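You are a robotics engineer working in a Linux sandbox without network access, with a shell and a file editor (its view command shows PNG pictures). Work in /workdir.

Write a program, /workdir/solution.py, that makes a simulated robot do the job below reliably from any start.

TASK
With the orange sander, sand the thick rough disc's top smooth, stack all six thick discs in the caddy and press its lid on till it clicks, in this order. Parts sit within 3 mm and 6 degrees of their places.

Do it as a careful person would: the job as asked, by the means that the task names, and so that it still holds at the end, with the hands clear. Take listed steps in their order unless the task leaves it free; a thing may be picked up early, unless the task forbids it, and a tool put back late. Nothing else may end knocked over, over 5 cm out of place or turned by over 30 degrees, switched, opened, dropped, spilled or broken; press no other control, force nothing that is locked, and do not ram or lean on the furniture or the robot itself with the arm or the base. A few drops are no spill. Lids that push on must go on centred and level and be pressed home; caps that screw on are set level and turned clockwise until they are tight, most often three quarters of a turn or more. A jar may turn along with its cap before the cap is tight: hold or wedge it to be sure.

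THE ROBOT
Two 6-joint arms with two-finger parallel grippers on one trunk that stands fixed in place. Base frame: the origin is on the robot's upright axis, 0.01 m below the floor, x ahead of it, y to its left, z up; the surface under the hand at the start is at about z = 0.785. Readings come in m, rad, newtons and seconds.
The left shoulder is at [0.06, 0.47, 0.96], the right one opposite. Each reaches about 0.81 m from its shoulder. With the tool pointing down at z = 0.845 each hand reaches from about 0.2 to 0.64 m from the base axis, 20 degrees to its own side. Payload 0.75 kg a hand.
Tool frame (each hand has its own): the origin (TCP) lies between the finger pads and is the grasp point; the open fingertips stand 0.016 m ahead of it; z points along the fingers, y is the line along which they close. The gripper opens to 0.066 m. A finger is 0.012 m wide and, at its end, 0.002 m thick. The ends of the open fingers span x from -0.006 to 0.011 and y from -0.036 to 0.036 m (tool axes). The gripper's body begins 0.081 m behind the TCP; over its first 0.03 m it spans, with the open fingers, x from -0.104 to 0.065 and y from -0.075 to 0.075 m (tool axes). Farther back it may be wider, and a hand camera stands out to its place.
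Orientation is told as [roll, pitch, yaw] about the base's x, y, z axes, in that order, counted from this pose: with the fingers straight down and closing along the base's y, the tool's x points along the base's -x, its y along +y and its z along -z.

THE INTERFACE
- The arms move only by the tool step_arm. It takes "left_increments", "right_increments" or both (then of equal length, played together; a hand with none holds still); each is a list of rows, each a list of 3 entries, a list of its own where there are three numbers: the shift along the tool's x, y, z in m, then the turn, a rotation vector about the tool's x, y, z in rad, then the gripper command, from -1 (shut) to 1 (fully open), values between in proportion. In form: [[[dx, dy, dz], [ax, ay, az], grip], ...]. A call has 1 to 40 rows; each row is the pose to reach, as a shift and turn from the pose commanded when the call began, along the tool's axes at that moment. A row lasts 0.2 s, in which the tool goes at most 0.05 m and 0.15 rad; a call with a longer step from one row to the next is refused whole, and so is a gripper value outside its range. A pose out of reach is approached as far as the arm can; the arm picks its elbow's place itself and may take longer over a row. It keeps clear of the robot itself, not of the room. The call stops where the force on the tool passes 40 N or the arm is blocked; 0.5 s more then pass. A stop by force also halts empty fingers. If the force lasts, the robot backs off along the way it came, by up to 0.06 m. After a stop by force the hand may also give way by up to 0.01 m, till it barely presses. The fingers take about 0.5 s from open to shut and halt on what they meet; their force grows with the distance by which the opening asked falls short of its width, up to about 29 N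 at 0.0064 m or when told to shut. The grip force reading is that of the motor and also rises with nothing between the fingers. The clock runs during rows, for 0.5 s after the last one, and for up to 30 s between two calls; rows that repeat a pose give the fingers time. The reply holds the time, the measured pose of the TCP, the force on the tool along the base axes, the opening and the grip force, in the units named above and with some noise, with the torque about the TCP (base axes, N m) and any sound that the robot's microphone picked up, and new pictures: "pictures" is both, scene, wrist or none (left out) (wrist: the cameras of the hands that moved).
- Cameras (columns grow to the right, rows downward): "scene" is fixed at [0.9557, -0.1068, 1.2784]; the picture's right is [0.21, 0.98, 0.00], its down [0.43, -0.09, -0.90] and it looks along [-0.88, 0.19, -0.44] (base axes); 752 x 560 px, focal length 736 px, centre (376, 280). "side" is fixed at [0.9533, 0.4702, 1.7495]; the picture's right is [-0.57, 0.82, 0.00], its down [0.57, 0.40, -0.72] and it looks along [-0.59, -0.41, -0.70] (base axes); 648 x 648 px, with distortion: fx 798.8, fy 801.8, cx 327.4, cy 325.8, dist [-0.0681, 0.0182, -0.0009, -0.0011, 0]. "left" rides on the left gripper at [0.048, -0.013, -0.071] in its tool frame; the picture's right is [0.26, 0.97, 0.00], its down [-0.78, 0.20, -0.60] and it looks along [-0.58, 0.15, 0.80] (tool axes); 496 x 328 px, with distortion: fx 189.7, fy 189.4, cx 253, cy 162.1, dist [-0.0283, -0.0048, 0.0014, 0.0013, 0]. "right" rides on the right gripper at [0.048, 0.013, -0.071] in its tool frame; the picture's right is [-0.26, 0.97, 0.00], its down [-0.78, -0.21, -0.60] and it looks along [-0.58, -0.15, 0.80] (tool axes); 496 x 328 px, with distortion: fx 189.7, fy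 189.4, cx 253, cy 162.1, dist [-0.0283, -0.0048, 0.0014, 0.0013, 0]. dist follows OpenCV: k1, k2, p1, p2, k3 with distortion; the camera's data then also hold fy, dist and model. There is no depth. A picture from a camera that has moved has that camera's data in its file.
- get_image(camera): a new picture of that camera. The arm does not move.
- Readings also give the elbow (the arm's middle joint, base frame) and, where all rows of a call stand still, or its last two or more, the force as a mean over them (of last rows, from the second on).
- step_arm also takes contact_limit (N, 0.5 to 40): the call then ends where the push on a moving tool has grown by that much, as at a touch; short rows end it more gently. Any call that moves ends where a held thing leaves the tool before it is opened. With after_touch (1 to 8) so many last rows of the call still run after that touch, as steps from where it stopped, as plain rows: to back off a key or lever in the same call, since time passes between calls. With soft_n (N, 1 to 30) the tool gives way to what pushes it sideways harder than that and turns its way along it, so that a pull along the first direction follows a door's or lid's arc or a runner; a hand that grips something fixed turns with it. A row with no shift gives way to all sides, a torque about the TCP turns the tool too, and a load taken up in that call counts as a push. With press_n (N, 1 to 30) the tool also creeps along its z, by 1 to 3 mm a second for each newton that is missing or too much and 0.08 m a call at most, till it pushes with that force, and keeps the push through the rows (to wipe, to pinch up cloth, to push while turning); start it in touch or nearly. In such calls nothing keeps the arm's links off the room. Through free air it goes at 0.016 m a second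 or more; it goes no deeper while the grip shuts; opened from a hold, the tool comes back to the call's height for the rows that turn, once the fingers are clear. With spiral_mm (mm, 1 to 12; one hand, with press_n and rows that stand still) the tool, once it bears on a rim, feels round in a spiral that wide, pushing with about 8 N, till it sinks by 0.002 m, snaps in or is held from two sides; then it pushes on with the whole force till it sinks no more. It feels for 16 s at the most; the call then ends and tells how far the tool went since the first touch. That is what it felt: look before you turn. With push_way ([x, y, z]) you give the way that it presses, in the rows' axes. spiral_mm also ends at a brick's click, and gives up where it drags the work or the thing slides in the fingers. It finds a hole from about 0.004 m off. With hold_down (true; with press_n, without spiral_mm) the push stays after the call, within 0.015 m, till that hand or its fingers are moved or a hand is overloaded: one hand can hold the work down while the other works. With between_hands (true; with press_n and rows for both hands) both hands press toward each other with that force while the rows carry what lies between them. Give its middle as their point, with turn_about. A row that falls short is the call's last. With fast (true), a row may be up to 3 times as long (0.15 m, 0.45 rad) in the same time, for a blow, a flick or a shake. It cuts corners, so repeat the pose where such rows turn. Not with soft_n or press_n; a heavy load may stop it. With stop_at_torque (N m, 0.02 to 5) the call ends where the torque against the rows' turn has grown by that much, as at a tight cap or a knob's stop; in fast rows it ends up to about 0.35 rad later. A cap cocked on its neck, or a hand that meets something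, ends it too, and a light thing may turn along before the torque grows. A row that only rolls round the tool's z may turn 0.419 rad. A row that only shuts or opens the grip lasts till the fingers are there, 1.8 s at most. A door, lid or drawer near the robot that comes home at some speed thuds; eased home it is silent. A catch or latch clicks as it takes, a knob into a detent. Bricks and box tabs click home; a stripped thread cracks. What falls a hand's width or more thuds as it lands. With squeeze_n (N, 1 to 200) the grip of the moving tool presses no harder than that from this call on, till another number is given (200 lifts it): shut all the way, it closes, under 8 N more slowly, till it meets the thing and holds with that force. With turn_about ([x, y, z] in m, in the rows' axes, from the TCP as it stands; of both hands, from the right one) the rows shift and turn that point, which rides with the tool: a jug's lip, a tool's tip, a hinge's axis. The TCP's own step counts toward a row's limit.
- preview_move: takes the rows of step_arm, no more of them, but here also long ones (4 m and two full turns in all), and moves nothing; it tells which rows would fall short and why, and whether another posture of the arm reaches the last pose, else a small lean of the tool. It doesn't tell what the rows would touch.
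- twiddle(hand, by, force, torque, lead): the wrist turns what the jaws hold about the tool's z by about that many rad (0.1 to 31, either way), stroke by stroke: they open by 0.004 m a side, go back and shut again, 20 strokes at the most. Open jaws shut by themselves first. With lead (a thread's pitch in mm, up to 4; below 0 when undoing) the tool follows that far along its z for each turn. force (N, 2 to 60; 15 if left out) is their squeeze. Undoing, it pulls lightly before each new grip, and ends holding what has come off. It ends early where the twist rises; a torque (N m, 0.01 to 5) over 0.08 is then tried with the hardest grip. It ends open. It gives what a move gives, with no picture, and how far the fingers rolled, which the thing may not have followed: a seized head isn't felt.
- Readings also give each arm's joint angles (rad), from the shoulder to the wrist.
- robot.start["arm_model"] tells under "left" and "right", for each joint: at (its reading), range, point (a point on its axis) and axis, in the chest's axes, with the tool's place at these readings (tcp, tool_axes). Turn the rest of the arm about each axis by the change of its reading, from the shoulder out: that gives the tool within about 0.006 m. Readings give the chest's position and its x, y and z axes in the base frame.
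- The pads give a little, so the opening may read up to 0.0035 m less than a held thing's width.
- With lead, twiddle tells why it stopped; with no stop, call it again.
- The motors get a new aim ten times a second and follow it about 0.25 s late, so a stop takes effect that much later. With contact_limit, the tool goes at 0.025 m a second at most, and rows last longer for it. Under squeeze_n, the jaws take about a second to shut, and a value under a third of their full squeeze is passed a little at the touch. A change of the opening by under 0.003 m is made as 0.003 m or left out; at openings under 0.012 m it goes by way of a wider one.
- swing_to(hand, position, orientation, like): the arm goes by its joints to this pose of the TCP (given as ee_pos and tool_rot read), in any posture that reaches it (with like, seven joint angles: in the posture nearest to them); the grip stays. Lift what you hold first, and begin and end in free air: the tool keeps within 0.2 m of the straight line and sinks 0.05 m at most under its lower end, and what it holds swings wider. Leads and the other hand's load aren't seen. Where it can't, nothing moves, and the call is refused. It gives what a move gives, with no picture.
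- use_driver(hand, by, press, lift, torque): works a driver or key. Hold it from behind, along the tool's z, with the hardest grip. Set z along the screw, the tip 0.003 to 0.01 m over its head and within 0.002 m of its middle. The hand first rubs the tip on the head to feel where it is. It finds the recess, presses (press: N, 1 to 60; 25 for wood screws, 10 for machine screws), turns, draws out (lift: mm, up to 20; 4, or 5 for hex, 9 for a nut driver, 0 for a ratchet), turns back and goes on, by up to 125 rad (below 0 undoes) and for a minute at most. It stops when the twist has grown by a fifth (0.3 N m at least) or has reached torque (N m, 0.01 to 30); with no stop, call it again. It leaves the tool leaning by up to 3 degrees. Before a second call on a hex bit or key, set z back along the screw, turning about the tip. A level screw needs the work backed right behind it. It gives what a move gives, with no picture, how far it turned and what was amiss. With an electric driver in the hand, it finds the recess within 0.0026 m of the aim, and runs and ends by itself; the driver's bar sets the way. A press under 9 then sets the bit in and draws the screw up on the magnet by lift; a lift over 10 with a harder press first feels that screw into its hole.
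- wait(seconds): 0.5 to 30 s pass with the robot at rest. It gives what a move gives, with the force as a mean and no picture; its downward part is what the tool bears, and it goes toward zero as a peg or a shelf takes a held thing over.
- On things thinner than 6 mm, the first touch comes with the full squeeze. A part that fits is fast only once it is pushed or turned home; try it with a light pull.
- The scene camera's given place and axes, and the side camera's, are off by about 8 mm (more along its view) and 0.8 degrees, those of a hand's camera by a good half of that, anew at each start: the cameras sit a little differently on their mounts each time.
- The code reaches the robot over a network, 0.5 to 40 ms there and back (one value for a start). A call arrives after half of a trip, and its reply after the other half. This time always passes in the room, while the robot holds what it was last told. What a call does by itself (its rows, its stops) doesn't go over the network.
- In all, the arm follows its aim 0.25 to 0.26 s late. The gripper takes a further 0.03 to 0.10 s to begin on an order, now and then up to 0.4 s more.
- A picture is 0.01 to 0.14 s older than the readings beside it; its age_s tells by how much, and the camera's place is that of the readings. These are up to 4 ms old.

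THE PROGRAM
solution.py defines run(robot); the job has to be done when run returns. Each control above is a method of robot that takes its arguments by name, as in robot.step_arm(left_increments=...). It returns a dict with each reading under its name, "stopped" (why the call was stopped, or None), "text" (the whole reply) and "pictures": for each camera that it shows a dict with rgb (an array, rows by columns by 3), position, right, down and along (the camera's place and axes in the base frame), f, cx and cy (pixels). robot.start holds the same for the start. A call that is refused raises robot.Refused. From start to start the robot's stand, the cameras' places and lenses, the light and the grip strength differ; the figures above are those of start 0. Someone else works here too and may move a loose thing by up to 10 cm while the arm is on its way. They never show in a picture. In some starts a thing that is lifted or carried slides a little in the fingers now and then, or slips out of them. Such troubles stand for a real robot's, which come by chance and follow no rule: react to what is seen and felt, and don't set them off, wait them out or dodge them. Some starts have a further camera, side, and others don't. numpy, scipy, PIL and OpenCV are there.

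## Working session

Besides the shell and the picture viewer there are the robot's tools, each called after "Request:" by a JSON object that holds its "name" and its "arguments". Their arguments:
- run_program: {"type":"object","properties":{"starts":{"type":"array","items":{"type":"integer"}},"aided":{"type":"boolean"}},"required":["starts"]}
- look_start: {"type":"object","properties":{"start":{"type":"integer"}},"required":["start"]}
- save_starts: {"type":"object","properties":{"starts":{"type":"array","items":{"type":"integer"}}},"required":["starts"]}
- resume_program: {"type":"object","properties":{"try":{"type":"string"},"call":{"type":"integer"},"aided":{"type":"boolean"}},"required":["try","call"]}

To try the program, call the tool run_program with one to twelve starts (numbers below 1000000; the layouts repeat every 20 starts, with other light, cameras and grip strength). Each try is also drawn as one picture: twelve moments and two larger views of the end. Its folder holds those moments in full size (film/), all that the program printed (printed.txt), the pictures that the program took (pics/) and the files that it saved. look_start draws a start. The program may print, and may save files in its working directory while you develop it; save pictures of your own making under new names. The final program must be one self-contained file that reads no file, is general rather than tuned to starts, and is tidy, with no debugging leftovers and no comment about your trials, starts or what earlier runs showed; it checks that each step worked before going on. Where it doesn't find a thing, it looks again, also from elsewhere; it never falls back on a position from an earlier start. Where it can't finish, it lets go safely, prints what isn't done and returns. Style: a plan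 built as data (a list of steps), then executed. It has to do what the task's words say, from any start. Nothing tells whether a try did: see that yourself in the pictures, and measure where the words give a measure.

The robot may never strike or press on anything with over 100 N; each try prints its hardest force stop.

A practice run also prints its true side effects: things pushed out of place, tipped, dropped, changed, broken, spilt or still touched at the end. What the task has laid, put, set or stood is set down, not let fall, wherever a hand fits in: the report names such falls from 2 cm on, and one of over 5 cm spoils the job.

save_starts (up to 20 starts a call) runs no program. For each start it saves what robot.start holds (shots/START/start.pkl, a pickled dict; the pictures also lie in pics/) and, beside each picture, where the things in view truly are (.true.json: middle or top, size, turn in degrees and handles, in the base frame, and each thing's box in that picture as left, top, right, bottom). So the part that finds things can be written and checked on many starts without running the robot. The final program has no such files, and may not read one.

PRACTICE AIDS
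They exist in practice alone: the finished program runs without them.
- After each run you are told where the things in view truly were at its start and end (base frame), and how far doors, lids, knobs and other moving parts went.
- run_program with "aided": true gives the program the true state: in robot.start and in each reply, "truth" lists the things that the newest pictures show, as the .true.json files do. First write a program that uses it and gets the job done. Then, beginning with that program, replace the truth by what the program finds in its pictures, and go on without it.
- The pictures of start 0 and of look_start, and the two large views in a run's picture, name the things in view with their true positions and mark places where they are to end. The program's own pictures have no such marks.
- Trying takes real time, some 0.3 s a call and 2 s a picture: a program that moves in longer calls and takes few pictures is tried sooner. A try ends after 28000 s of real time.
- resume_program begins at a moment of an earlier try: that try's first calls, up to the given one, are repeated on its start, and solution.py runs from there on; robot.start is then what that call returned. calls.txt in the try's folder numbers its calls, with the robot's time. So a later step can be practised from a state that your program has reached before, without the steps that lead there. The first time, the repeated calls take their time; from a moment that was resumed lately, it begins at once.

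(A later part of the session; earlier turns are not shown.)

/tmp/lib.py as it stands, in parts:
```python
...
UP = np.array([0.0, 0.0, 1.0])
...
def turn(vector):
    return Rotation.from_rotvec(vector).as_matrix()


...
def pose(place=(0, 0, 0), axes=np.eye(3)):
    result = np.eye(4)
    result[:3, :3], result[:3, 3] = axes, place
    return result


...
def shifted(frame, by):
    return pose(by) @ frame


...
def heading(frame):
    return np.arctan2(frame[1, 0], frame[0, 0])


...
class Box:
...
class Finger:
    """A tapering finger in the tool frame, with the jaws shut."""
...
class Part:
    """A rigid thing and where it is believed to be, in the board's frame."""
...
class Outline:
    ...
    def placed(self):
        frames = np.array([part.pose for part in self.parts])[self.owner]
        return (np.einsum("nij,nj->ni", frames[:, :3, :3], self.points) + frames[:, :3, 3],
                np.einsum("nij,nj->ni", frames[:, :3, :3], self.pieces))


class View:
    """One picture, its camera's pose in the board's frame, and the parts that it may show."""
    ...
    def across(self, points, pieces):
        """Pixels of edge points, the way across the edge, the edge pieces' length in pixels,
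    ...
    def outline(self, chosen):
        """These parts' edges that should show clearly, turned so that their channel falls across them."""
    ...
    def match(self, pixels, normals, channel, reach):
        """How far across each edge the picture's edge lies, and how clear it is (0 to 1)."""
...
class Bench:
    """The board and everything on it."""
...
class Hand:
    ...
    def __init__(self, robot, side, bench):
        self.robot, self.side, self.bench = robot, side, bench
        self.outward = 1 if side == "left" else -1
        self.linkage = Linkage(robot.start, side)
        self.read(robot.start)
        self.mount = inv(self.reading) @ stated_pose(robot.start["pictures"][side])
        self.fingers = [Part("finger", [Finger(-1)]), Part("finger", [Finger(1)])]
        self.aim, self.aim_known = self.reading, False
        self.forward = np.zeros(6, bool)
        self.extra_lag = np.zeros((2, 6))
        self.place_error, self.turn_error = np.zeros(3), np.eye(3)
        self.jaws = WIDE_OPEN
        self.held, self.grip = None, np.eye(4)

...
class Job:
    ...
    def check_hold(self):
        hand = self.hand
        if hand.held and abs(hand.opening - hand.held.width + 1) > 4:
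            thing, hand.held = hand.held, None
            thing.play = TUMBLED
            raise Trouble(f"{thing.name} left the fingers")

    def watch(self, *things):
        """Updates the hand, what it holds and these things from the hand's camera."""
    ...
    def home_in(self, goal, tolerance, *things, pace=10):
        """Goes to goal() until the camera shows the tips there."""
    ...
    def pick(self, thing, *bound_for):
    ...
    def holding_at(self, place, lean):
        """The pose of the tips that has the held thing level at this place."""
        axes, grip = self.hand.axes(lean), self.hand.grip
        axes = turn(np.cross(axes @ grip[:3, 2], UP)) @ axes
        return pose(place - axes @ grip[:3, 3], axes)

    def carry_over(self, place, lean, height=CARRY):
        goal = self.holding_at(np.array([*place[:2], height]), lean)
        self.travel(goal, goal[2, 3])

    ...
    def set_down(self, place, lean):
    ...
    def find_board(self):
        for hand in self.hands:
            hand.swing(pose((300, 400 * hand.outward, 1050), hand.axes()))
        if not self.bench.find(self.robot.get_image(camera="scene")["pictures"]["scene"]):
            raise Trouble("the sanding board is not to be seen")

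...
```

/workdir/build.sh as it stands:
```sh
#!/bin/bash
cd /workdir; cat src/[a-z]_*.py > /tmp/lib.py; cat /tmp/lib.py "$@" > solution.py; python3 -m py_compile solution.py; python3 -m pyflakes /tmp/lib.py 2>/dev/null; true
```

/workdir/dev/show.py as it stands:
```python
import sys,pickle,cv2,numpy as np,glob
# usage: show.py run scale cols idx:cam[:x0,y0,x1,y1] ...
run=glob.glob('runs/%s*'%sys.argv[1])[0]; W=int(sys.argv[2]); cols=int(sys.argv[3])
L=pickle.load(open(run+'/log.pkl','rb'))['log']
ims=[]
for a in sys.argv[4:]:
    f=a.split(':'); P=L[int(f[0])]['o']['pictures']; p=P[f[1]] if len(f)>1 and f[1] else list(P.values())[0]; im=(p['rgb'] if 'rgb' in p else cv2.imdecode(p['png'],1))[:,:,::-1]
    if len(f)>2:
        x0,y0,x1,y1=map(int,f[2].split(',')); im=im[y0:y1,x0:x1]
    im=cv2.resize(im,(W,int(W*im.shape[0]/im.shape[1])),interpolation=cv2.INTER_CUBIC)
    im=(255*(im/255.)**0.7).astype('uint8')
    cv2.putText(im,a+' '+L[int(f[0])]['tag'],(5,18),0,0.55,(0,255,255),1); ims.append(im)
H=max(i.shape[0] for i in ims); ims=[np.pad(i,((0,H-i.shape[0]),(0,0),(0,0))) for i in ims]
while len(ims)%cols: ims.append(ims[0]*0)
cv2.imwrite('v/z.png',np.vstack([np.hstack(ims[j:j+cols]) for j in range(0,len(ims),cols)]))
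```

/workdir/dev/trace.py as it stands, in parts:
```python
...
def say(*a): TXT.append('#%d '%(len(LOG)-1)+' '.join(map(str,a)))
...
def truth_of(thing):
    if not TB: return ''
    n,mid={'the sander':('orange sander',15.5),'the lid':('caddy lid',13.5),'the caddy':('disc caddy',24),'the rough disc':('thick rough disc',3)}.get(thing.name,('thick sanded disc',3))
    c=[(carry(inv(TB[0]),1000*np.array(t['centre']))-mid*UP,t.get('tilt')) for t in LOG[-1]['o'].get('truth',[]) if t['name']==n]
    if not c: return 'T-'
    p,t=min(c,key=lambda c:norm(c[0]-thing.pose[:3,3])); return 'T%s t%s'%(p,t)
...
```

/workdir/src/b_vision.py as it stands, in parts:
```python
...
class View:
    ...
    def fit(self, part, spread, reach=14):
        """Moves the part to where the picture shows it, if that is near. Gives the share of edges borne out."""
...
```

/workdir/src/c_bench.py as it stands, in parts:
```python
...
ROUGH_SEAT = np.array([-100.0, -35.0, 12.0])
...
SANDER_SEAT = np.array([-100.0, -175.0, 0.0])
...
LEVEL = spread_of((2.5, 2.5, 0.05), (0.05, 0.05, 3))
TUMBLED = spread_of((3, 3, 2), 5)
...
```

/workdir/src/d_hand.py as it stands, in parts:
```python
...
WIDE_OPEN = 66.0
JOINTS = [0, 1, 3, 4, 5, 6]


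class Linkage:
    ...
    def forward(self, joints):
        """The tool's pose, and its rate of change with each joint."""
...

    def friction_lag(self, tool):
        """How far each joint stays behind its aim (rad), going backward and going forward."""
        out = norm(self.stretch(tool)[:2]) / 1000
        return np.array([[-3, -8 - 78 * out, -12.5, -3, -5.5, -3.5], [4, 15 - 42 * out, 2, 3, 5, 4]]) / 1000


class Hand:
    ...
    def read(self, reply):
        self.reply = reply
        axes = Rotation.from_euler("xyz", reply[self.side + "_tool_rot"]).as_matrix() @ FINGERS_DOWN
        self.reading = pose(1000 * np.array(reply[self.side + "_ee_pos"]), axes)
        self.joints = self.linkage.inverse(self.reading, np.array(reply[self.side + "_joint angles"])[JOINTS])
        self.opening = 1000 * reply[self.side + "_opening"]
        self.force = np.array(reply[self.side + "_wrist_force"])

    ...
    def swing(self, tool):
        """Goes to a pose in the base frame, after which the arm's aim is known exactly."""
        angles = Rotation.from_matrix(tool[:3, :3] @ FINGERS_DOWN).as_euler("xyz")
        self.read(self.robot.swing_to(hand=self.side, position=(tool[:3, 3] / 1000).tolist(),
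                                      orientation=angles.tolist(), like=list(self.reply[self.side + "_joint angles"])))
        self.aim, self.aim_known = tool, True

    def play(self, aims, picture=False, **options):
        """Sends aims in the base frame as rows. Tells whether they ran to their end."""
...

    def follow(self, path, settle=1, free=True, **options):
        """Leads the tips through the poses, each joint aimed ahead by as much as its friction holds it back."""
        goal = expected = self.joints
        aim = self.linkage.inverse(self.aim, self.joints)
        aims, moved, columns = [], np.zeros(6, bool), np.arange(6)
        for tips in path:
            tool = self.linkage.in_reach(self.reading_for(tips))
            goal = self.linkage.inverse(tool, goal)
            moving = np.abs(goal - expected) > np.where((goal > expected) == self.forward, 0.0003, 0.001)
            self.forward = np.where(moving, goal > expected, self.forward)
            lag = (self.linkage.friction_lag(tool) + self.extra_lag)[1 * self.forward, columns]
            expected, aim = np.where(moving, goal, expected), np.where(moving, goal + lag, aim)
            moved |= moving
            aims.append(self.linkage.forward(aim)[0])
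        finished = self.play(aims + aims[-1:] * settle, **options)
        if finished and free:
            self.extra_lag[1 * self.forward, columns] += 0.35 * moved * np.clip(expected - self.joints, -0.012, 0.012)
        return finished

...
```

```bash
cd /workdir && grep -n -E "EVENT|TROUBLE|CRASH|SEEK|LOOKFAIL" runs/008_start0/trace.txt; sed -n 1,75p runs/008_start0/trace.txt | sed 's/  */ /g'; echo ...; tail -48 runs/008_start0/trace.txt | sed 's/  */ /g'
```

```text
272:#137 EVENT close_lid None {'heard': 'snap'}
#6 sand/pick/approach/use r tips [ -63.0 -100.4 109.7] corr [-0.4 0.9 -4.8] F [-2.0 -3.1 -0.6] op 44.4 
#7 sand/pick/approach/travel/move r tips [ -99.3 -175.6 60.0] corr [ 1.1 -0.5 -0.7] F [0.8 0.9 1.1] op 66.0 
#7 fit the sander 0.72 [-100.1 -175.2 -0.0] [0.0 0.0 0.3] T[-100.4 -175.2 -0.5] t0
#8 sand/pick/home_in/move r tips [-101.2 -175.0 34.9] corr [-0.3 0.1 0.1] F [0.8 1.3 1.2] op 66.0 
#8 fit the sander 0.61 [-100.2 -175.3 -0.0] [0.0 0.0 0.1] T[-100.4 -175.2 -0.5] t0
#9 sand/pick/home_in/move r tips [-100.7 -175.2 15.0] corr [-0.3 0.0 -0.1] F [1.0 0.6 1.0] op 66.0 
#9 fit the sander 0.65 [-100.1 -175.3 -0.0] [ 0.0 0.0 -0.0] T[-100.4 -175.2 -0.5] t0
#10 sand/pick r tips [-100.5 -175.4 14.8] corr [ 0.2 -0.1 -0.1] F [1.1 0.9 8.0] op 49.9 
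#10 fit the sander 0.65 [-100.1 -175.3 -0.0] [ 0.0 0.0 -0.0] T[-100.4 -175.2 0.5] t0
#11 sand/carry_over/travel/move r tips [-105.0 -34.7 48.2] corr [-2.4 1.0 -0.2] F [-0.7 -0.3 0.3] op 49.5 
#11 fit the sander 0.69 [-105.2 -34.1 26.3] [ 0.4 -2.6 -0.3] T[-104.8 -34.3 27.5] t1
#12 sand/set_down/carry_over/travel/move r tips [ -96.2 -174.3 82.3] corr [ 2.1 -1.0 0.2] F [2.6 2.8 0.3] op 49.5 
#12 fit the sander 0.80 [ -96.3 -174.8 59.8] [-0.4 0.2 0.9] T[ -96.4 -174.1 61.5] t2
#13 sand/set_down/home_in/move r tips [-100.7 -173.6 28.5] corr [ 0.1 -0.0 -0.3] F [1.3 0.6 1.2] op 49.5 
#13 fit the sander 0.83 [-101.3 -173.9 6.2] [ 0.5 -0.0 1.3] T[-100.4 -173.2 7.5] t2
#14 sand/set_down/home_in/move r tips [ -99.4 -174.0 30.8] corr [-0.0 0.2 0.4] F [ 1.8 2.6 -2.4] op 49.5 
#14 fit the sander 0.80 [-100.0 -174.3 8.6] [ 0.2 -0.0 1.0] T[ -99.4 -174.2 9.5] t2
#17 sand/set_down/rise/move r tips [ -98.8 -174.9 63.4] corr [ 0.0 -0.1 0.0] F [-0.1 -0.5 -2.2] op 63.4 
#17 fit the sander 0.84 [-100.1 -176.2 -0.0] [ 0.0 -0.0 0.2] T[ -99.3 -176.2 -0.5] t0
#22 stack/pick/approach/use l tips [-58.2 92.0 110.3] corr [ 2.4 -8.6 -4.6] F [-1.8 1.9 -0.9] op 44.4 
#23 stack/pick/approach/travel/move l tips [-100.5 -35.3 59.8] corr [ 0.5 -0.0 0.4] F [ 0.6 -1.2 2.0] op 66.0 
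#23 fit the rough disc 0.98 [-100.1 -34.9 12.0] [-0.0 0.0 -0.0] T[-99.8 -35.1 12.0] t180
#24 stack/pick/home_in/move l tips [-100.8 -34.8 29.1] corr [-0.1 0.0 -0.2] F [ 0.8 -0.8 0.8] op 66.0 
#24 fit the rough disc 0.97 [-100.1 -34.8 12.0] [-0.0 0.0 -0.0] T[-99.8 -35.1 12.0] t180
#25 stack/pick/home_in/move l tips [-99.7 -35.0 9.5] corr [ 0.1 0.0 -0.0] F [ 0.1 -2.2 0.4] op 66.0 
#25 fit the rough disc 0.97 [-100.2 -34.8 12.0] [-0.0 0.0 -0.0] T[-99.8 -35.1 12.0] t180
#26 stack/pick l tips [-99.9 -35.2 8.8] corr [ 0.0 -0.3 -0.2] F [ 0.2 -0.6 2.7] op 48.6 
#26 fit the rough disc 0.91 [-100.1 -34.8 12.0] [-0.0 0.0 -0.0] T[-99.8 -35.1 12.0] t180
#27 stack/carry_over/travel/move l tips [-99.7 103.2 58.4] corr [-0.6 -1.1 -0.4] F [ 2.6 -3.7 -0.6] op 48.6 
#27 fit the rough disc 0.91 [-99.8 103.3 61.2] [-0.8 2.5 0.0] T[-100.1 103.9 62.0] t178
#27 fit the caddy 0.89 [-100.1 105.1 0.0] [ 0.0 0.0 -2.2] T[-100.2 105.9 0.0] t0
#28 stack/home_in/move l tips [-100.1 106.3 47.9] corr [ 0.4 -0.1 -0.1] F [-2.3 3.1 -0.2] op 48.6 
#28 fit the rough disc 0.93 [-100.1 106.3 50.8] [ 0.4 -0.3 0.0] T[-100.2 106.9 51.0] t179
#28 fit the caddy 0.95 [-100.2 105.1 0.0] [ 0.0 0.0 -2.2] T[-100.2 105.9 0.0] t0
#29 stack/home_in/move l tips [-99.5 104.7 49.2] corr [ 0.1 0.1 -0.0] F [ 2.1 -3.1 0.5] op 48.6 
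#29 fit the rough disc 0.95 [-99.6 104.8 52.1] [-0.3 0.2 -0.1] T[-99.1 105.0 52.0] t179
#29 fit the caddy 0.99 [-100.1 105.1 0.0] [ 0.0 0.0 -2.1] T[-100.2 105.9 0.0] t0
#30 stack/move l tips [-100.9 104.4 35.0] corr [0.2 0.2 0.2] F [0.0 0.3 0.5] op 48.6 
#30 fit the rough disc 0.95 [-100.7 103.9 37.6] [ 0.5 -1.1 -0.1] T[-101.1 104.9 38.0] t179
#30 fit the caddy 0.97 [-100.2 105.0 -0.0] [ 0.0 0.0 -0.3] T[-100.2 105.9 0.0] t0
#31 stack/move l tips [-99.4 105.3 21.4] corr [-0.3 -0.2 -0.0] F [-0.1 -1.6 2.1] op 48.6 
#31 fit the rough disc 0.71 [-99.3 104.8 24.0] [-0.0 -0.3 -0.0] T[-99.2 106.0 24.0] t180
#31 fit the caddy 0.82 [-100.2 104.9 -0.0] [ 0.0 0.0 -0.5] T[-100.2 105.9 0.0] t0
#32 stack/move l tips [-100.1 104.9 6.9] corr [0.2 0.2 0.1] F [-0.2 -1.2 1.1] op 48.6 
#32 fit the rough disc 0.56 [-100.0 104.4 9.5] [ 0.2 -0.1 -0.1] T[-100.2 105.9 10.0] t180
#32 fit the caddy 0.80 [-100.1 104.9 -0.0] [ 0.0 0.0 -1.2] T[-100.2 105.9 0.0] t0
#34 stack/rise/move l tips [-100.6 104.8 60.4] corr [-0.2 0.1 -0.0] F [-0.3 -0.1 -2.5] op 60.5 
#34 fit the caddy 0.79 [-100.2 104.8 -0.0] [ 0.0 0.0 -1.0] T[-100.2 105.9 0.0] t0
#34 fit the rough disc 0.98 [-99.9 105.2 5.0] [-0.0 -0.0 -0.0] T[-100.2 105.9 5.0] t180
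#36 stack/pick/approach/use r tips [ -60.6 -100.6 113.8] corr [ 0.3 -1.0 -0.2] F [-2.7 -4.2 -2.0] op 63.4 
#37 stack/pick/approach/travel/move r tips [ 2.0 -162.4 60.1] corr [ 2.8 -0.9 1.1] F [1.0 0.8 1.4] op 63.4 
#37 fit sanded disc 5 1.00 [ 0.1 -160.1 8.0] [ 0.0 -0.0 -0.0] T[ -1.8 -159.1 8.0] t0
#38 stack/pick/home_in/move r tips [ -0.1 -160.6 24.5] corr [-0.6 0.0 -0.5] F [0.5 1.4 2.1] op 63.4 
#38 fit sanded disc 5 0.85 [ 0.1 -160.1 8.0] [ 0.0 -0.0 -0.0] T[ -1.8 -159.1 8.0] t0
#39 stack/pick/home_in/move r tips [ -0.5 -159.3 5.2] corr [-0.1 0.1 0.3] F [1.0 1.1 1.0] op 63.4 
#39 fit sanded disc 5 0.90 [ 0.2 -160.1 8.0] [ 0.0 -0.0 0.0] T[ -1.8 -159.1 8.0] t0
#40 stack/pick r tips [ -0.7 -159.3 4.6] corr [ 0.0 -0.0 -0.2] F [-0.2 -1.1 3.1] op 48.4 
#40 fit sanded disc 5 0.87 [ -0.4 -160.0 8.0] [ 0.0 -0.0 -0.0] T[ -1.8 -159.1 8.0] t0
#41 stack/set_down/carry_over/travel/move r tips [-119.6 36.9 54.8] corr [-5.9 2.1 -1.0] F [-3.7 -7.9 -1.7] op 48.6 
#41 fit sanded disc 5 0.94 [-119.4 36.1 58.4] [ 0.1 -1.7 179.3] T[-120.0 37.3 59.0] t2
#42 stack/set_down/home_in/move r tips [-113.3 37.6 8.2] corr [ 0.1 -0.3 0.1] F [0.7 1.3 0.1] op 48.6 
#42 fit sanded disc 5 0.94 [-113.2 36.8 12.0] [ 0.2 0.0 -180.0] T[-113.1 38.5 12.0] t1
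#43 stack/set_down/home_in/move r tips [-113.8 36.5 9.7] corr [0.2 0.5 0.0] F [ 3.6 6.4 -1.3] op 48.4 
#43 fit sanded disc 5 0.94 [-113.8 35.7 13.6] [ 0.1 -0.0 -179.9] T[-114.0 36.5 14.0] t0
#44 stack/set_down/home_in/move r tips [-114.6 36.0 10.1] corr [0.2 0.1 0.0] F [ 3.7 8.8 -0.1] op 48.4 
#44 fit sanded disc 5 0.94 [-114.6 35.2 13.9] [ 0.2 -0.0 179.7] T[-115.0 36.4 14.0] t0
#47 stack/set_down/rise/move r tips [-117.8 33.2 53.4] corr [-0.1 -0.6 -0.3] F [-2.9 -4.6 -1.1] op 60.5 
#47 fit sanded disc 5 1.00 [-115.5 34.5 -0.0] [ 0.0 0.0 -0.0] T[-116.0 35.4 0.0] t0
#49 stack/pick/approach/use l tips [-60.9 100.8 115.5] corr [0.1 0.2 0.7] F [-3.3 3.7 -1.4] op 60.5 
#50 stack/pick/approach/travel/move l tips [-115.7 34.7 59.0] corr [ 0.1 -0.6 -0.6] F [ 0.3 -1.6 0.9] op 65.6 
#50 fit sanded disc 5 1.00 [-115.4 34.9 -0.0] [ 0.0 -0.0 -0.0] T[-116.0 35.4 0.0] t0
#51 stack/pick/home_in/move l tips [-114.9 35.1 20.2] corr [0.3 0.0 0.1] F [ 0.8 -0.7 1.4] op 65.6 
#51 fit sanded disc 5 0.96 [-115.4 34.8 -0.0] [ 0.0 -0.0 -0.0] T[-116.0 35.4 0.0] t0
#52 stack/pick/home_in/move l tips [-114.8 34.3 1.6] corr [0.2 0.4 0.2] F [ 1.4 -0.7 0.6] op 65.6 
#52 fit sanded disc 5 0.90 [-115.3 34.9 -0.0] [ 0.0 -0.0 -0.0] T[-116.0 35.4 0.0] t0
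...
#126 close_lid/pick l tips [-100.3 200.4 12.0] corr [ 0.5 -0.0 0.0] F [-0.2 -0.4 2.6] op 18.7 
#126 fit the lid 1.00 [-100.2 200.1 0.0] [-0.0 -0.0 0.0] T[-101.1 200.9 0.5] t0
#127 close_lid/carry_over/travel/move l tips [-99.1 103.9 73.0] corr [-0.3 0.1 0.2] F [-2.7 3.9 -0.6] op 18.7 
#127 fit the lid 0.83 [-99.0 103.7 61.3] [-0.4 -0.6 0.3] T[-99.1 105.0 61.5] t0
#127 fit the caddy 0.98 [-100.1 104.4 -0.1] [ 0.0 0.0 -0.4] T[-100.1 104.9 0.0] t0
#128 close_lid/home_in/move l tips [-99.4 104.3 63.1] corr [ 0.1 -0.0 -0.1] F [ 0.6 -1.5 1.4] op 18.7 
#128 fit the lid 1.00 [-99.4 104.0 51.4] [0.0 0.3 0.2] T[-99.1 105.0 51.5] t1
#128 fit the caddy 0.94 [-100.1 104.3 -0.1] [ 0.0 0.0 -0.4] T[-100.1 104.9 0.0] t0
#129 close_lid/home_in/move l tips [-100.5 105.5 61.3] corr [-0.0 0.2 0.1] F [0.3 0.2 0.8] op 18.7 
#129 fit the lid 1.00 [-100.4 105.3 49.6] [-0.1 -0.2 -0.2] T[-100.2 105.9 49.5] t0
#129 fit the caddy 0.96 [-99.9 104.4 -0.1] [ 0.0 0.0 -0.4] T[-100.1 104.9 0.0] t0
#130 close_lid/home_in/move l tips [-99.7 103.5 63.2] corr [ 0.1 -0.2 0.0] F [-2.1 3.5 -0.5] op 18.7 
#130 fit the lid 1.00 [-99.7 103.2 51.5] [-0.0 0.3 -0.3] T[-100.1 103.9 51.5] t1
#130 fit the caddy 0.90 [-99.9 104.4 -0.1] [ 0.0 0.0 -0.4] T[-100.1 104.9 0.0] t0
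#131 close_lid/home_in/move l tips [-100.0 104.8 62.5] corr [ 0.1 -0.0 0.2] F [ 0.2 -1.5 1.8] op 18.7 
#131 fit the lid 1.00 [-100.0 104.6 50.8] [ 0.0 -0.0 -0.1] T[-100.2 105.9 50.5] t1
#131 fit the caddy 0.97 [-100.2 104.4 -0.1] [ 0.0 0.0 -0.4] T[-100.1 104.9 0.0] t0
#132 close_lid l tips [-99.5 104.7 58.5] corr [-0.1 -0.0 -0.2] F [ 1.1 -2.1 -0.2] op 18.7 
#132 fit the lid 1.00 [-99.5 104.5 46.6] [ 0.0 0.2 -0.0] T[-100.1 104.9 46.5] t1
#132 fit the caddy 0.97 [-100.3 104.3 -0.1] [ 0.0 0.0 -0.4] T[-100.1 104.9 0.0] t0
#133 close_lid l tips [-100.1 104.2 55.6] corr [ 0.0 -0.1 0.3] F [-0.6 0.7 1.1] op 18.7 
#133 fit the lid 1.00 [-100.0 103.9 43.8] [-0.2 0.6 -0.1] T[-100.1 104.9 43.5] t1
#133 fit the caddy 1.00 [-100.3 104.3 -0.1] [ 0.0 0.0 -0.4] T[-100.1 104.9 0.0] t0
#134 close_lid l tips [-100.0 103.9 54.8] corr [-0.3 -0.0 -0.3] F [0.5 0.2 8.7] op 18.7 
#134 fit the lid 1.00 [-99.9 103.9 43.0] [-0.5 0.4 -0.1] T[-100.1 104.9 42.5] t0
#134 fit the caddy 0.93 [-100.2 104.3 -0.1] [ 0.0 0.0 -0.4] T[-100.1 104.9 0.0] t0
#135 close_lid l tips [-99.9 103.9 54.8] corr [ 0.0 0.1 -0.0] F [-1.7 1.8 9.2] op 18.7 
#135 fit the lid 1.00 [-99.8 103.9 43.0] [-0.5 0.3 -0.1] T[-100.1 104.9 42.5] t0
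#135 fit the caddy 0.91 [-100.2 104.2 -0.1] [ 0.0 0.0 -0.4] T[-100.1 104.9 0.0] t0
#136 close_lid l tips [-99.8 103.3 54.5] corr [-0.2 0.2 0.2] F [-3.0 2.8 14.3] op 18.7 
#136 fit the lid 1.00 [-99.7 103.6 42.7] [-0.6 -0.0 -0.0] T[-100.1 103.9 42.5] t1
#136 fit the caddy 0.98 [-100.1 104.3 -0.1] [ 0.0 0.0 -0.4] T[-100.1 104.9 0.0] t1
#137 EVENT close_lid None {'heard': 'snap'}
#137 close_lid l tips [-99.8 103.1 53.3] corr [ 0.2 -0.1 -0.1] F [-4.4 2.9 15.7] op 18.7 
#137 fit the lid 1.00 [-99.7 103.6 42.1] [-0.7 -0.7 -0.0] T[-100.1 103.9 42.5] t1
#137 fit the caddy 1.00 [-100.0 104.3 -0.1] [ 0.0 0.0 -0.4] T[-100.1 104.9 0.0] t1
#138 close_lid l tips [-99.7 103.0 53.2] corr [-0.1 0.1 0.0] F [-5.5 5.6 22.1] op 18.7 
#138 fit the lid 1.00 [-99.7 103.6 42.0] [-0.8 -0.7 -0.0] T[-100.1 103.9 42.5] t1
#138 fit the caddy 1.00 [-100.2 104.2 -0.1] [ 0.0 0.0 -0.4] T[-100.1 104.9 0.0] t1
#139 close_lid l tips [-99.8 102.7 53.1] corr [-0.2 -0.0 -0.0] F [-7.6 7.7 29.0] op 18.7 
#139 fit the lid 1.00 [-99.7 103.4 42.0] [-0.9 -0.9 -0.0] T[-100.1 103.9 42.5] t1
#139 fit the caddy 0.96 [-100.0 104.2 -0.1] [ 0.0 0.0 -0.4] T[-100.1 104.9 0.0] t1
#140 close_lid l tips [-99.7 102.8 53.0] corr [0.1 0.0 0.0] F [-8.9 10.8 35.6] op 18.7 
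#140 fit the lid 1.00 [-99.5 103.4 41.9] [-1.0 -0.7 -0.0] T[-100.1 103.9 42.5] t1
#140 fit the caddy 0.93 [-100.0 104.2 -0.1] [ 0.0 0.0 -0.4] T[-100.1 104.9 0.0] t1
#143 close_lid/rise/move l tips [-96.8 101.3 99.0] corr [ 0.1 0.1 -0.7] F [-0.3 -0.5 -1.9] op 30.6 
#143 fit the caddy 0.89 [-100.1 104.2 -0.1] [ 0.0 0.0 -0.4] T[-100.1 104.9 0.0] t0
#143 fit the lid 1.00 [-100.0 104.2 41.3] [-0.0 0.0 0.0] T[-100.1 104.9 42.5] t0
```

```bash
cd /workdir && cat > dev/ed.py <<'E'
def sub(f,a,b):
    f='/workdir/src/'+f; s=open(f).read(); assert s.count(a)==1,(f,a,s.count(a)); open(f,'w').write(s.replace(a,b))
def span(f,a,b,new):
    f='/workdir/src/'+f; s=open(f).read(); i=s.index(a); j=s.index(b,i) if b else len(s); open(f,'w').write(s[:i]+new+s[j:])
E
cd dev && python3 - <<'E'
from ed import *
sub('d_hand.py','def follow(self, path, settle=1, free=True, **options):','def follow(self, path, settle=1, free=True, push=0.0, **options):')
sub('d_hand.py','for tips in path:\n            tool','for tips, newtons in zip(path, np.broadcast_to(push, len(path))):\n            tool')
sub('d_hand.py','aims.append(self.linkage.forward(aim)[0])','aims.append(self.linkage.forward(aim + newtons * self.linkage.give(goal))[0])')
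sub('d_hand.py','''    def friction_lag(self, tool):''','''    def give(self, joints):
        """How far each joint has to be aimed past its place for the tool to push down with a newton."""
        return -self.forward(joints)[1][2] / JOINT_STIFFNESS

    def friction_lag(self, tool):''')
sub('d_hand.py','JOINTS = [0, 1, 3, 4, 5, 6]\n','JOINTS = [0, 1, 3, 4, 5, 6]\nJOINT_STIFFNESS = 2.0e5\n')
E
cd ..; cat > dev/e7.py <<'E'
def exp(robot):
    j=Job(robot); j.find_board(); b=j.bench
    ph=np.arange(1,41)*2*np.pi/8
    modes=[('y push8',np.c_[0*ph,15*np.sin(ph)],dict(push=8)),
           ('y press8',np.c_[0*ph,15*np.sin(ph)],dict(press_n=8)),
           ('x push8',np.c_[15*np.sin(ph),0*ph],dict(push=8)),
           ('circle push8',np.c_[12*np.sin(ph),12*np.cos(ph)],dict(push=8)),
           ('y fast',np.c_[0*ph,22*np.cos(4*ph)],dict(push=8)),
           ('y push16',np.c_[0*ph,15*np.sin(ph)],dict(push=16))]
    for name,xy,opt in modes:
        lean=j.pick(b.sander,ROUGH_SEAT); h=j.hand
        j.carry_over(ROUGH_SEAT,lean,35); j.watch()
        top=ROUGH_SEAT+6*UP
        j.home_in(lambda: j.holding_at(top+2*UP,lean),1.5)
        for k in range(3):
            T=j.holding_at(top,lean)
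            h.follow([shifted(T,(x,y,0)) for x,y in xy*(-1)**k],free=False,settle=0,picture=True,**opt); j.check_hold(); j.watch(); say('SAND',name,h.force,truth_of(b.rough),h.grip[:3,3])
        h.play([shifted(h.aim,(0,0,45))]); h.swing(shifted(h.reading,(0,0,10)))
        j.carry_over(ROUGH_SEAT+[0,75,0],lean,62); j.watch(); say('SANDCHECK')
        j.set_down(SANDER_SEAT,lean)
E
./build.sh dev/trace.py dev/e7.py
```

```text
(no output)
```

Request:
{"name": "run_program", "arguments": {"starts": [5], "aided": true}}

```text
start 5: the program ran to its end; ended at 215 s after 83 calls; force stops 0; side effects: none; picture: runs/009_start5/film.png
truly, at the start (base frame, m): orange sander middle [0.313, -0.257, 0.804], turned -93.0 degrees; thick rough disc middle [0.321, -0.117, 0.803], turned -93.0 degrees; thick sanded disc middle [0.432, 0.072, 0.799], turned -93.0 degrees; thick sanded disc middle [0.428, -0.008, 0.799], turned -56.0 degrees; thick sanded disc middle [0.423, -0.088, 0.799], turned -19.0 degrees; thick sanded disc middle [0.419, -0.168, 0.799], turned 18.0 degrees; thick sanded disc middle [0.414, -0.247, 0.799], turned 55.0 degrees; caddy lid middle [0.334, 0.118, 0.802], turned -93.0 degrees; disc caddy middle [0.329, 0.023, 0.812], turned -93.0 degrees; sanding board middle [0.365, -0.084, 0.787], turned -93.0 degrees; drill battery middle [0.298, 0.3, 0.806], turned -93.0 degrees; cordless drill middle [0.39, 0.265, 0.809], turned -93.0 degrees; drill trigger middle [0.421, 0.292, 0.807], slid to -0.0 (shut 0.0, open 0.008); wooden blank middle [0.508, -0.23, 0.772], turned -73.0 degrees; wooden blank middle [0.451, -0.419, 0.825], turned 6.0 degrees; wooden blank middle [0.439, -0.419, 0.816], turned 93.0 degrees
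truly, at the end (base frame, m): orange sander middle [0.314, -0.255, 0.804], turned -93.0 degrees; thick rough disc middle [0.321, -0.116, 0.803], turned -90.0 degrees; thick sanded disc middle [0.432, 0.072, 0.799], turned -93.0 degrees; thick sanded disc middle [0.428, -0.008, 0.799], turned -56.0 degrees; thick sanded disc middle [0.423, -0.088, 0.799], turned -19.0 degrees; thick sanded disc middle [0.419, -0.168, 0.799], turned 18.0 degrees; thick sanded disc middle [0.414, -0.247, 0.799], turned 55.0 degrees; caddy lid middle [0.334, 0.118, 0.802], turned -93.0 degrees; sanding board middle [0.365, -0.084, 0.787], turned -93.0 degrees; wooden blank middle [0.415, -0.422, 0.79], turned 80.0 degrees; wooden blank middle [0.508, -0.23, 0.772], turned -73.0 degrees; wooden blank middle [0.439, -0.419, 0.816], turned 93.0 degrees; wooden blank middle [0.451, -0.419, 0.825], turned 6.0 degrees; folded sandpaper middle [0.524, -0.28, 0.78], its own corners [[0.489, -0.259, 0.77], [0.49, -0.267, 0.802], [0.553, -0.257, 0.802], [0.552, -0.249, 0.77]], 53% lying open; white tape strip middle [0.449, -0.45, 0.851], turned -25.0 degrees; wooden key fob middle [0.416, -0.472, 0.835], turned -76.0 degrees
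truly, parts that move: drill trigger slides from 0 (shut) to 8 (open) mm: -0 at the start, -0 to -0 on the way, -0 at the end
```

```bash
cd /workdir && grep -E "EVENT|TROUBLE|CRASH|SEEK|LOOKFAIL|SANDCHECK" runs/009*/trace.txt;  grep -B2 "SAND " runs/009*/trace.txt | sed 's/  */ /g'
```

```text
#7 SEEK the sander True [-101.3 -172.3   -3.9] slant 2 T[-100.5 -175.1    0.5] t0 0.6s
#22 SANDCHECK
#39 SANDCHECK
#45 SEEK the sander True [-101.0 -171.8   -5.0] slant 0 T[-101.5 -175.2    0.5] t0 0.3s
#58 SANDCHECK
#75 SANDCHECK
#82 SEEK the sander True [-100.3 -171.6   -2.9] slant 5 T[ -99.6 -173.1    0.5] t0 0.1s
#82 TROUBLE set_down/rise/move the sander is not where it was set down
#82 CRASH Traceback (most recent call last):
#17 r tips [-101.8 -41.1 31.8] corr [-0.1 -0.1 0.2] F [-3.3 -6.5 10.6] op 49.9 
#17 fit the sander 0.70 [-102.1 -41.2 15.3] [0.8 0.3 0.3] T[-102.1 -41.0 18.5] t2
#17 SAND y push8 [-3.3 -6.5 10.6] T[-100.4 -33.9 12.0] t178 [-0.0 1.3 16.5]
#18 r tips [-101.8 -35.3 31.6] corr [0.4 0.8 0.1] F [1.4 4.6 4.3] op 50.2 
#18 fit the sander 0.71 [-101.9 -35.7 15.5] [0.3 0.8 0.4] T[-102.3 -36.0 18.5] t2
#18 SAND y push8 [1.4 4.6 4.3] T[-100.4 -34.9 13.0] t178 [ 0.2 1.2 16.0]
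#19 r tips [-102.2 -41.7 30.8] corr [-0.1 -0.9 -0.2] F [-3.2 -7.7 9.4] op 50.2 
#19 fit the sander 0.69 [-102.3 -42.1 15.1] [0.6 0.3 0.4] T[-102.0 -42.0 18.5] t2
#19 SAND y push8 [-3.2 -7.7 9.4] T[-100.4 -33.9 12.0] t178 [ 0.3 1.2 15.6]
--
#34 r tips [-95.6 -33.2 31.7] corr [0.1 0.3 0.0] F [-3.0 -7.9 13.0] op 49.9 
#34 fit the sander 0.69 [-94.8 -33.6 16.0] [-0.5 -2.6 -0.5] T[-95.5 -33.6 17.5] t1
#34 SAND y press8 [-3.0 -7.9 13.0] T[-99.5 -33.9 12.0] t179 [ 0.4 -0.5 15.7]
#35 r tips [-97.5 -24.6 30.8] corr [0.4 0.8 0.2] F [3.0 6.9 6.4] op 50.2 
#35 fit the sander 0.69 [-96.5 -25.3 16.0] [-0.8 -2.9 -0.8] T[-97.9 -25.8 17.5] t1
#35 SAND y press8 [3.0 6.9 6.4] T[-100.3 -35.9 12.0] t179 [ 0.3 -0.6 14.8]
#36 r tips [-96.7 -32.6 30.2] corr [-0.3 -1.1 0.1] F [-4.0 -7.8 11.6] op 50.2 
#36 fit the sander 0.72 [-95.8 -33.0 15.9] [-0.5 -2.3 -0.7] T[-96.5 -32.7 17.5] t1
#36 SAND y press8 [-4.0 -7.8 11.6] T[-99.5 -33.9 12.0] t179 [-0.4 -0.5 14.2]
--
#53 r tips [-106.1 -34.6 30.0] corr [ 0.1 -0.1 0.0] F [-5.7 -3.2 7.8] op 50.2 
#53 fit the sander 0.70 [-106.3 -36.8 14.8] [ 0.8 0.9 -0.1] T[-106.3 -36.2 18.5] t2
#53 SAND x push8 [-5.7 -3.2 7.8] T[-99.5 -33.9 12.0] t178 [ 2.0 0.9 15.1]
#54 r tips [-99.4 -36.6 30.0] corr [ 0.4 0.3 -0.0] F [3.5 1.6 4.3] op 50.2 
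#54 fit the sander 0.69 [-99.4 -38.8 15.2] [ 0.4 0.6 -0.4] T[-99.2 -38.8 18.5] t2
#54 SAND x push8 [3.5 1.6 4.3] T[-100.4 -34.9 13.0] t178 [ 2.1 0.8 14.8]
#55 r tips [-106.2 -35.2 29.2] corr [-0.6 -0.3 -0.1] F [-5.2 -3.6 7.2] op 50.2 
#55 fit the sander 0.70 [-106.3 -37.4 14.6] [0.5 0.9 0.0] T[-106.3 -37.2 18.5] t1
#55 SAND x push8 [-5.2 -3.6 7.2] T[-100.4 -34.9 12.0] t179 [ 2.1 0.8 14.6]
--
#70 r tips [-105.1 -27.6 32.2] corr [-0.2 -0.2 0.1] F [-5.1 -4.9 8.5] op 49.9 
#70 fit the sander 0.53 [-105.0 -27.8 13.9] [0.4 0.8 0.0] T[-104.8 -27.1 17.5] t1
#70 SAND circle push8 [-5.1 -4.9 8.5] T[-99.5 -33.9 12.0] t179 [ 0.0 -0.0 18.3]
#71 r tips [-100.1 -48.1 32.3] corr [ 0.5 0.6 -0.3] F [4.7 3.8 3.8] op 49.9 
#71 fit the sander 0.66 [-100.0 -48.0 14.2] [ 0.3 0.1 -0.1] T[-100.6 -48.9 18.5] t0
#71 SAND circle push8 [4.7 3.8 3.8] T[-100.4 -34.9 12.0] t180 [-0.0 -0.0 18.2]
#72 r tips [-105.3 -28.2 32.2] corr [-0.4 -0.5 0.3] F [-5.7 -4.4 8.3] op 49.9 
#72 fit the sander 0.62 [-105.1 -28.3 14.6] [ 0.4 -0.3 -0.4] T[-104.8 -28.1 17.5] t0
#72 SAND circle push8 [-5.7 -4.4 8.3] T[-100.4 -33.9 12.0] t180 [-0.0 -0.1 17.6]
```

```bash
cd /workdir && python3 dev/show.py 009 640 2 22 39 58 75
```

```text
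(no output)
```

View /workdir/v/z.png

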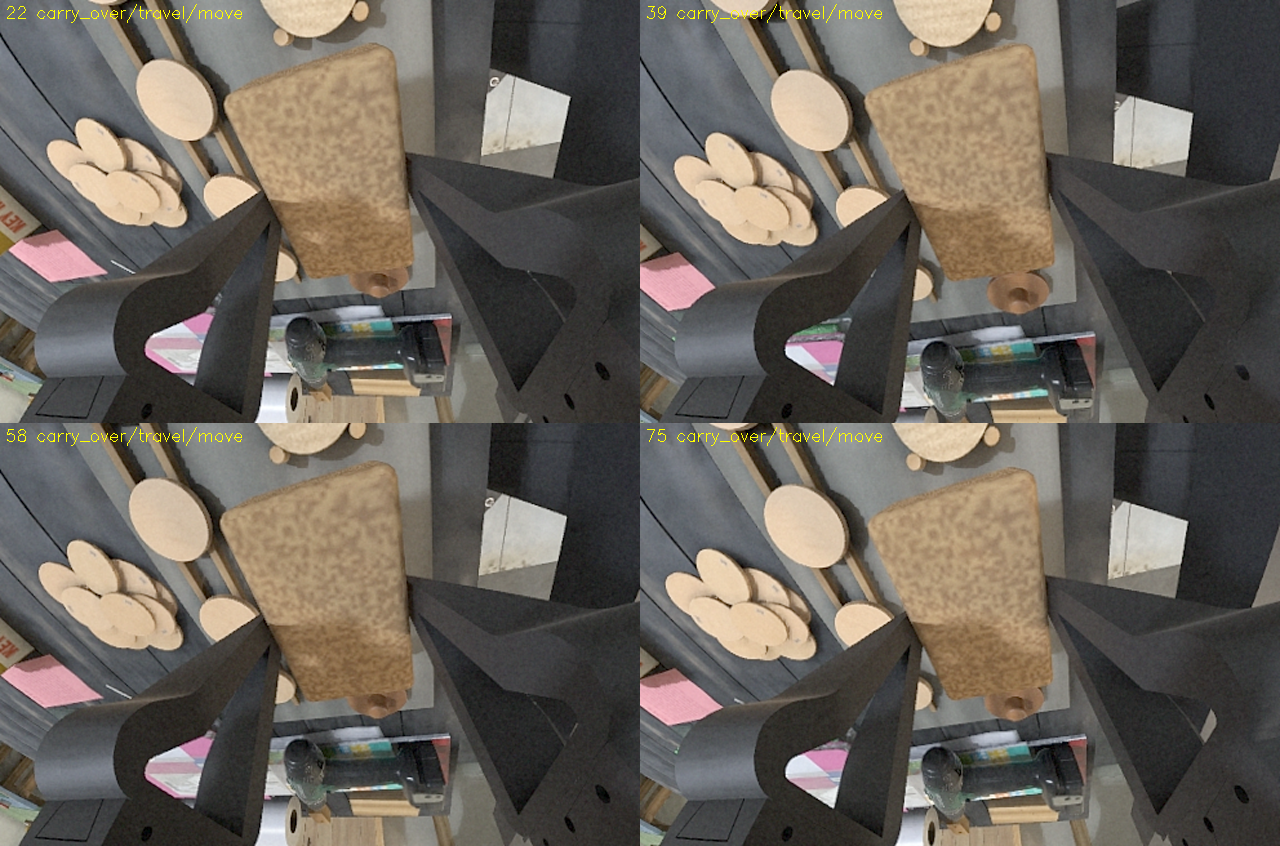

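```bash
cd /workdir && cat > dev/rp.py <<'E'
import sys,pickle,glob; sys.path.insert(0,'/tmp')
from lib import *
np.set_printoptions(suppress=True,linewidth=200,precision=2)
def load(run):
    D=pickle.load(open(glob.glob('/workdir/runs/%s*'%run)[0]+'/log.pkl','rb'))
    return D
def pic(e,cam=None):
    P=e['o']['pictures']; p=dict(P[cam] if cam else list(P.values())[0])
    if 'rgb' not in p: p['rgb']=cv2.imdecode(p['png'],1)
    return p
def true_frame(start):
    d=sorted([np.array(t['centre'])*1000 for t in start['truth'] if t['name']=='thick sanded disc'],key=lambda p:-p[1]); ey=d[0]-d[-1]
    return pose(np.mean(d,0)-[0,0,11],turn(UP*np.arctan2(-ey[0],ey[1])))
def restore(D,i,after=True):
    e=D['log'][i]; s=e['state']; b=Bench(); parts=b.parts+[Part('f',[Finger(-1)]),Part('f',[Finger(1)])]
    for p,T in zip(parts,s.get('after',s['poses']) if after else s['poses']): p.pose=T
    return b,View(pic(e),s['view'],parts)
def overlay(v,chosen,S=2,label=''):
    im=cv2.resize((255*(v.rgb[:,:,::-1]/255)**.75).astype('uint8'),None,fx=S,fy=S,interpolation=cv2.INTER_CUBIC)
    e=v.outline(chosen)
    if len(e.owner):
        px,n,l,_=v.across(*e.placed()); f,c=v.match(px,n,e.channel,3)
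        for p,ok in zip(px,(abs(f)<1.2)&(c>.3)): cv2.circle(im,tuple(int(x) for x in (p+.5)*S),1,(0,255,0) if ok else (0,0,255),-1)
    cv2.putText(im,label,(5,18),0,.6,(0,255,255),1); return im
def sheet(ims,cols,name='/workdir/v/z.png'):
    ims=list(ims)
    while len(ims)%cols: ims.append(ims[0]*0)
    cv2.imwrite(name,np.vstack([np.hstack(ims[j:j+cols]) for j in range(0,len(ims),cols)]))
E
python3 - <<'E'
import sys; sys.path.insert(0,'dev')
from rp import *
D=load('009'); ims=[]
for i in (6,8,17):
    b,v=restore(D,i); ims.append(overlay(v,b.parts,2,str(i))[:560,150:850])
import glob
f=cv2.imread(sorted(glob.glob('runs/009_start5/film/*'))[-1]); print(f.shape)
k=f.shape[1]/752
ims.append(cv2.resize(f[int(375*k):int(495*k),int(260*k):int(410*k)],(700,560),interpolation=cv2.INTER_CUBIC))
sheet(ims,2)
E
```

```text
(400, 640, 3)
```

View /workdir/v/z.png

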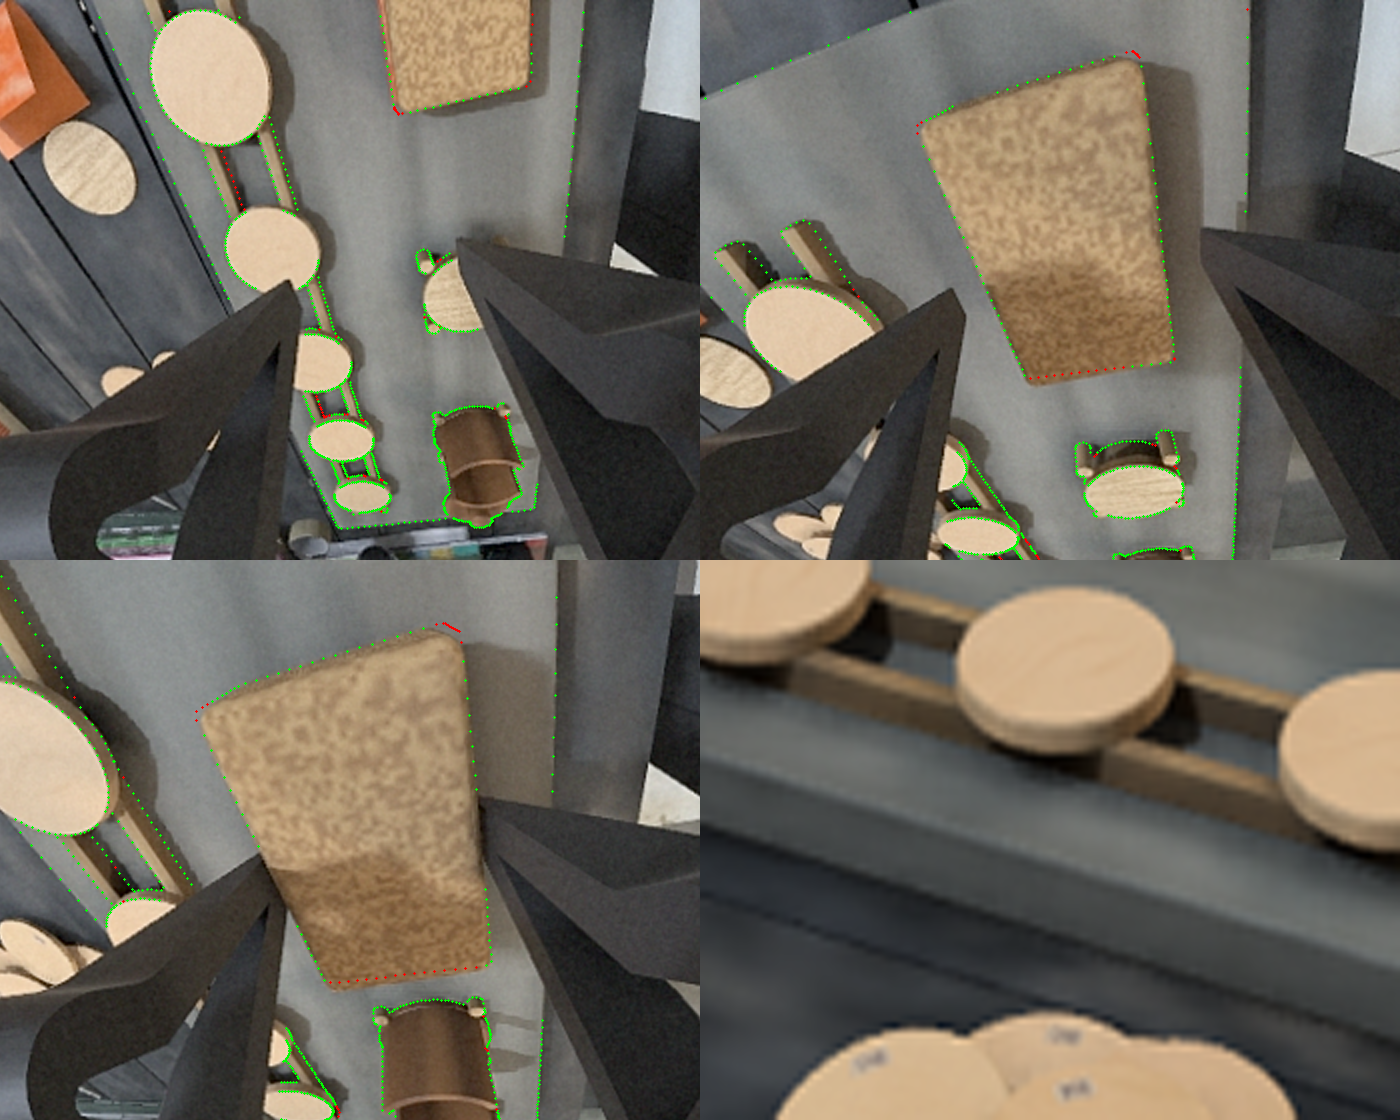

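```bash
cd /workdir && python3 - <<'E'
import sys; sys.path.insert(0,'dev')
from rp import *
cases=[]
for r in('008','009'):
    D=load(r); F=true_frame(D['start'])
    for i,e in enumerate(D['log']):
        if 'state' in e and not e['state']['held'] and e['state']['side']=='right' and any(t['name']=='orange sander' for t in e['o']['truth']): cases.append(restore(D,i))
print(len(cases)); cases=cases[::2]
def solids(hx,hy,top,c,ce): return [Box((-hx,-hy+ce,1),(hx,hy-ce,top-c)),Box((-hx+c,-hy,1),(hx-c,hy,top-ce)),Box((-hx+c,-hy+ce,0),(hx-c,hy-ce,top))]
for P in [(25.7,42.4,30.7,2,2),(25.7,42.4,30.7,2.6,2.6),(25.2,42.4,30.7,2,2),(25.2,42.4,30.7,1.6,1.6),(25.2,42.4,30.7,2.6,2),(24.9,42.4,30.7,2,2),(24.9,42.4,30.3,1.6,1.6),(24.9,42.4,31,2,2)]:
    S=[];Z=[]
    for b,v in cases:
        b.sander.solids=solids(*P); T=b.sander.pose=pose((*b.sander.pose[:2,3],0),turn(heading(b.sander.pose)*UP))
        S.append(v.fit(b.sander,LEVEL)); v.fit(b.sander,TUMBLED); Z.append(b.sander.pose[2,3]); b.sander.pose=T
    print(P,np.sort(S)[:4],np.median(S).round(2),np.median(Z).round(2),np.std(Z).round(2))
import glob
fs=sorted(glob.glob('runs/009_start5/film/*'))
cv2.imwrite('v/z.png',np.hstack([cv2.resize(cv2.imread(f)[260:340,260:380],None,fx=6,fy=6,interpolation=cv2.INTER_CUBIC) for f in (fs[0],fs[-1])]))
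E
```

```text
39
(25.7, 42.4, 30.7, 2, 2) [0.63 0.64 0.64 0.65] 0.68 -1.76 0.85
(25.7, 42.4, 30.7, 2.6, 2.6) [0.6  0.63 0.64 0.65] 0.7 -1.27 0.7
(25.2, 42.4, 30.7, 2, 2) [0.64 0.67 0.67 0.69] 0.74 -1.03 0.7
(25.2, 42.4, 30.7, 1.6, 1.6) [0.6  0.63 0.64 0.65] 0.69 -1.47 0.83
(25.2, 42.4, 30.7, 2.6, 2) [0.73 0.73 0.73 0.76] 0.89 -0.74 0.64
(24.9, 42.4, 30.7, 2, 2) [0.78 0.82 0.86 0.89] 0.95 -0.56 0.58
(24.9, 42.4, 30.3, 1.6, 1.6) [0.76 0.82 0.87 0.89] 0.94 -0.55 0.56
(24.9, 42.4, 31, 2, 2) [0.64 0.74 0.74 0.76] 0.9 -0.86 0.66
```

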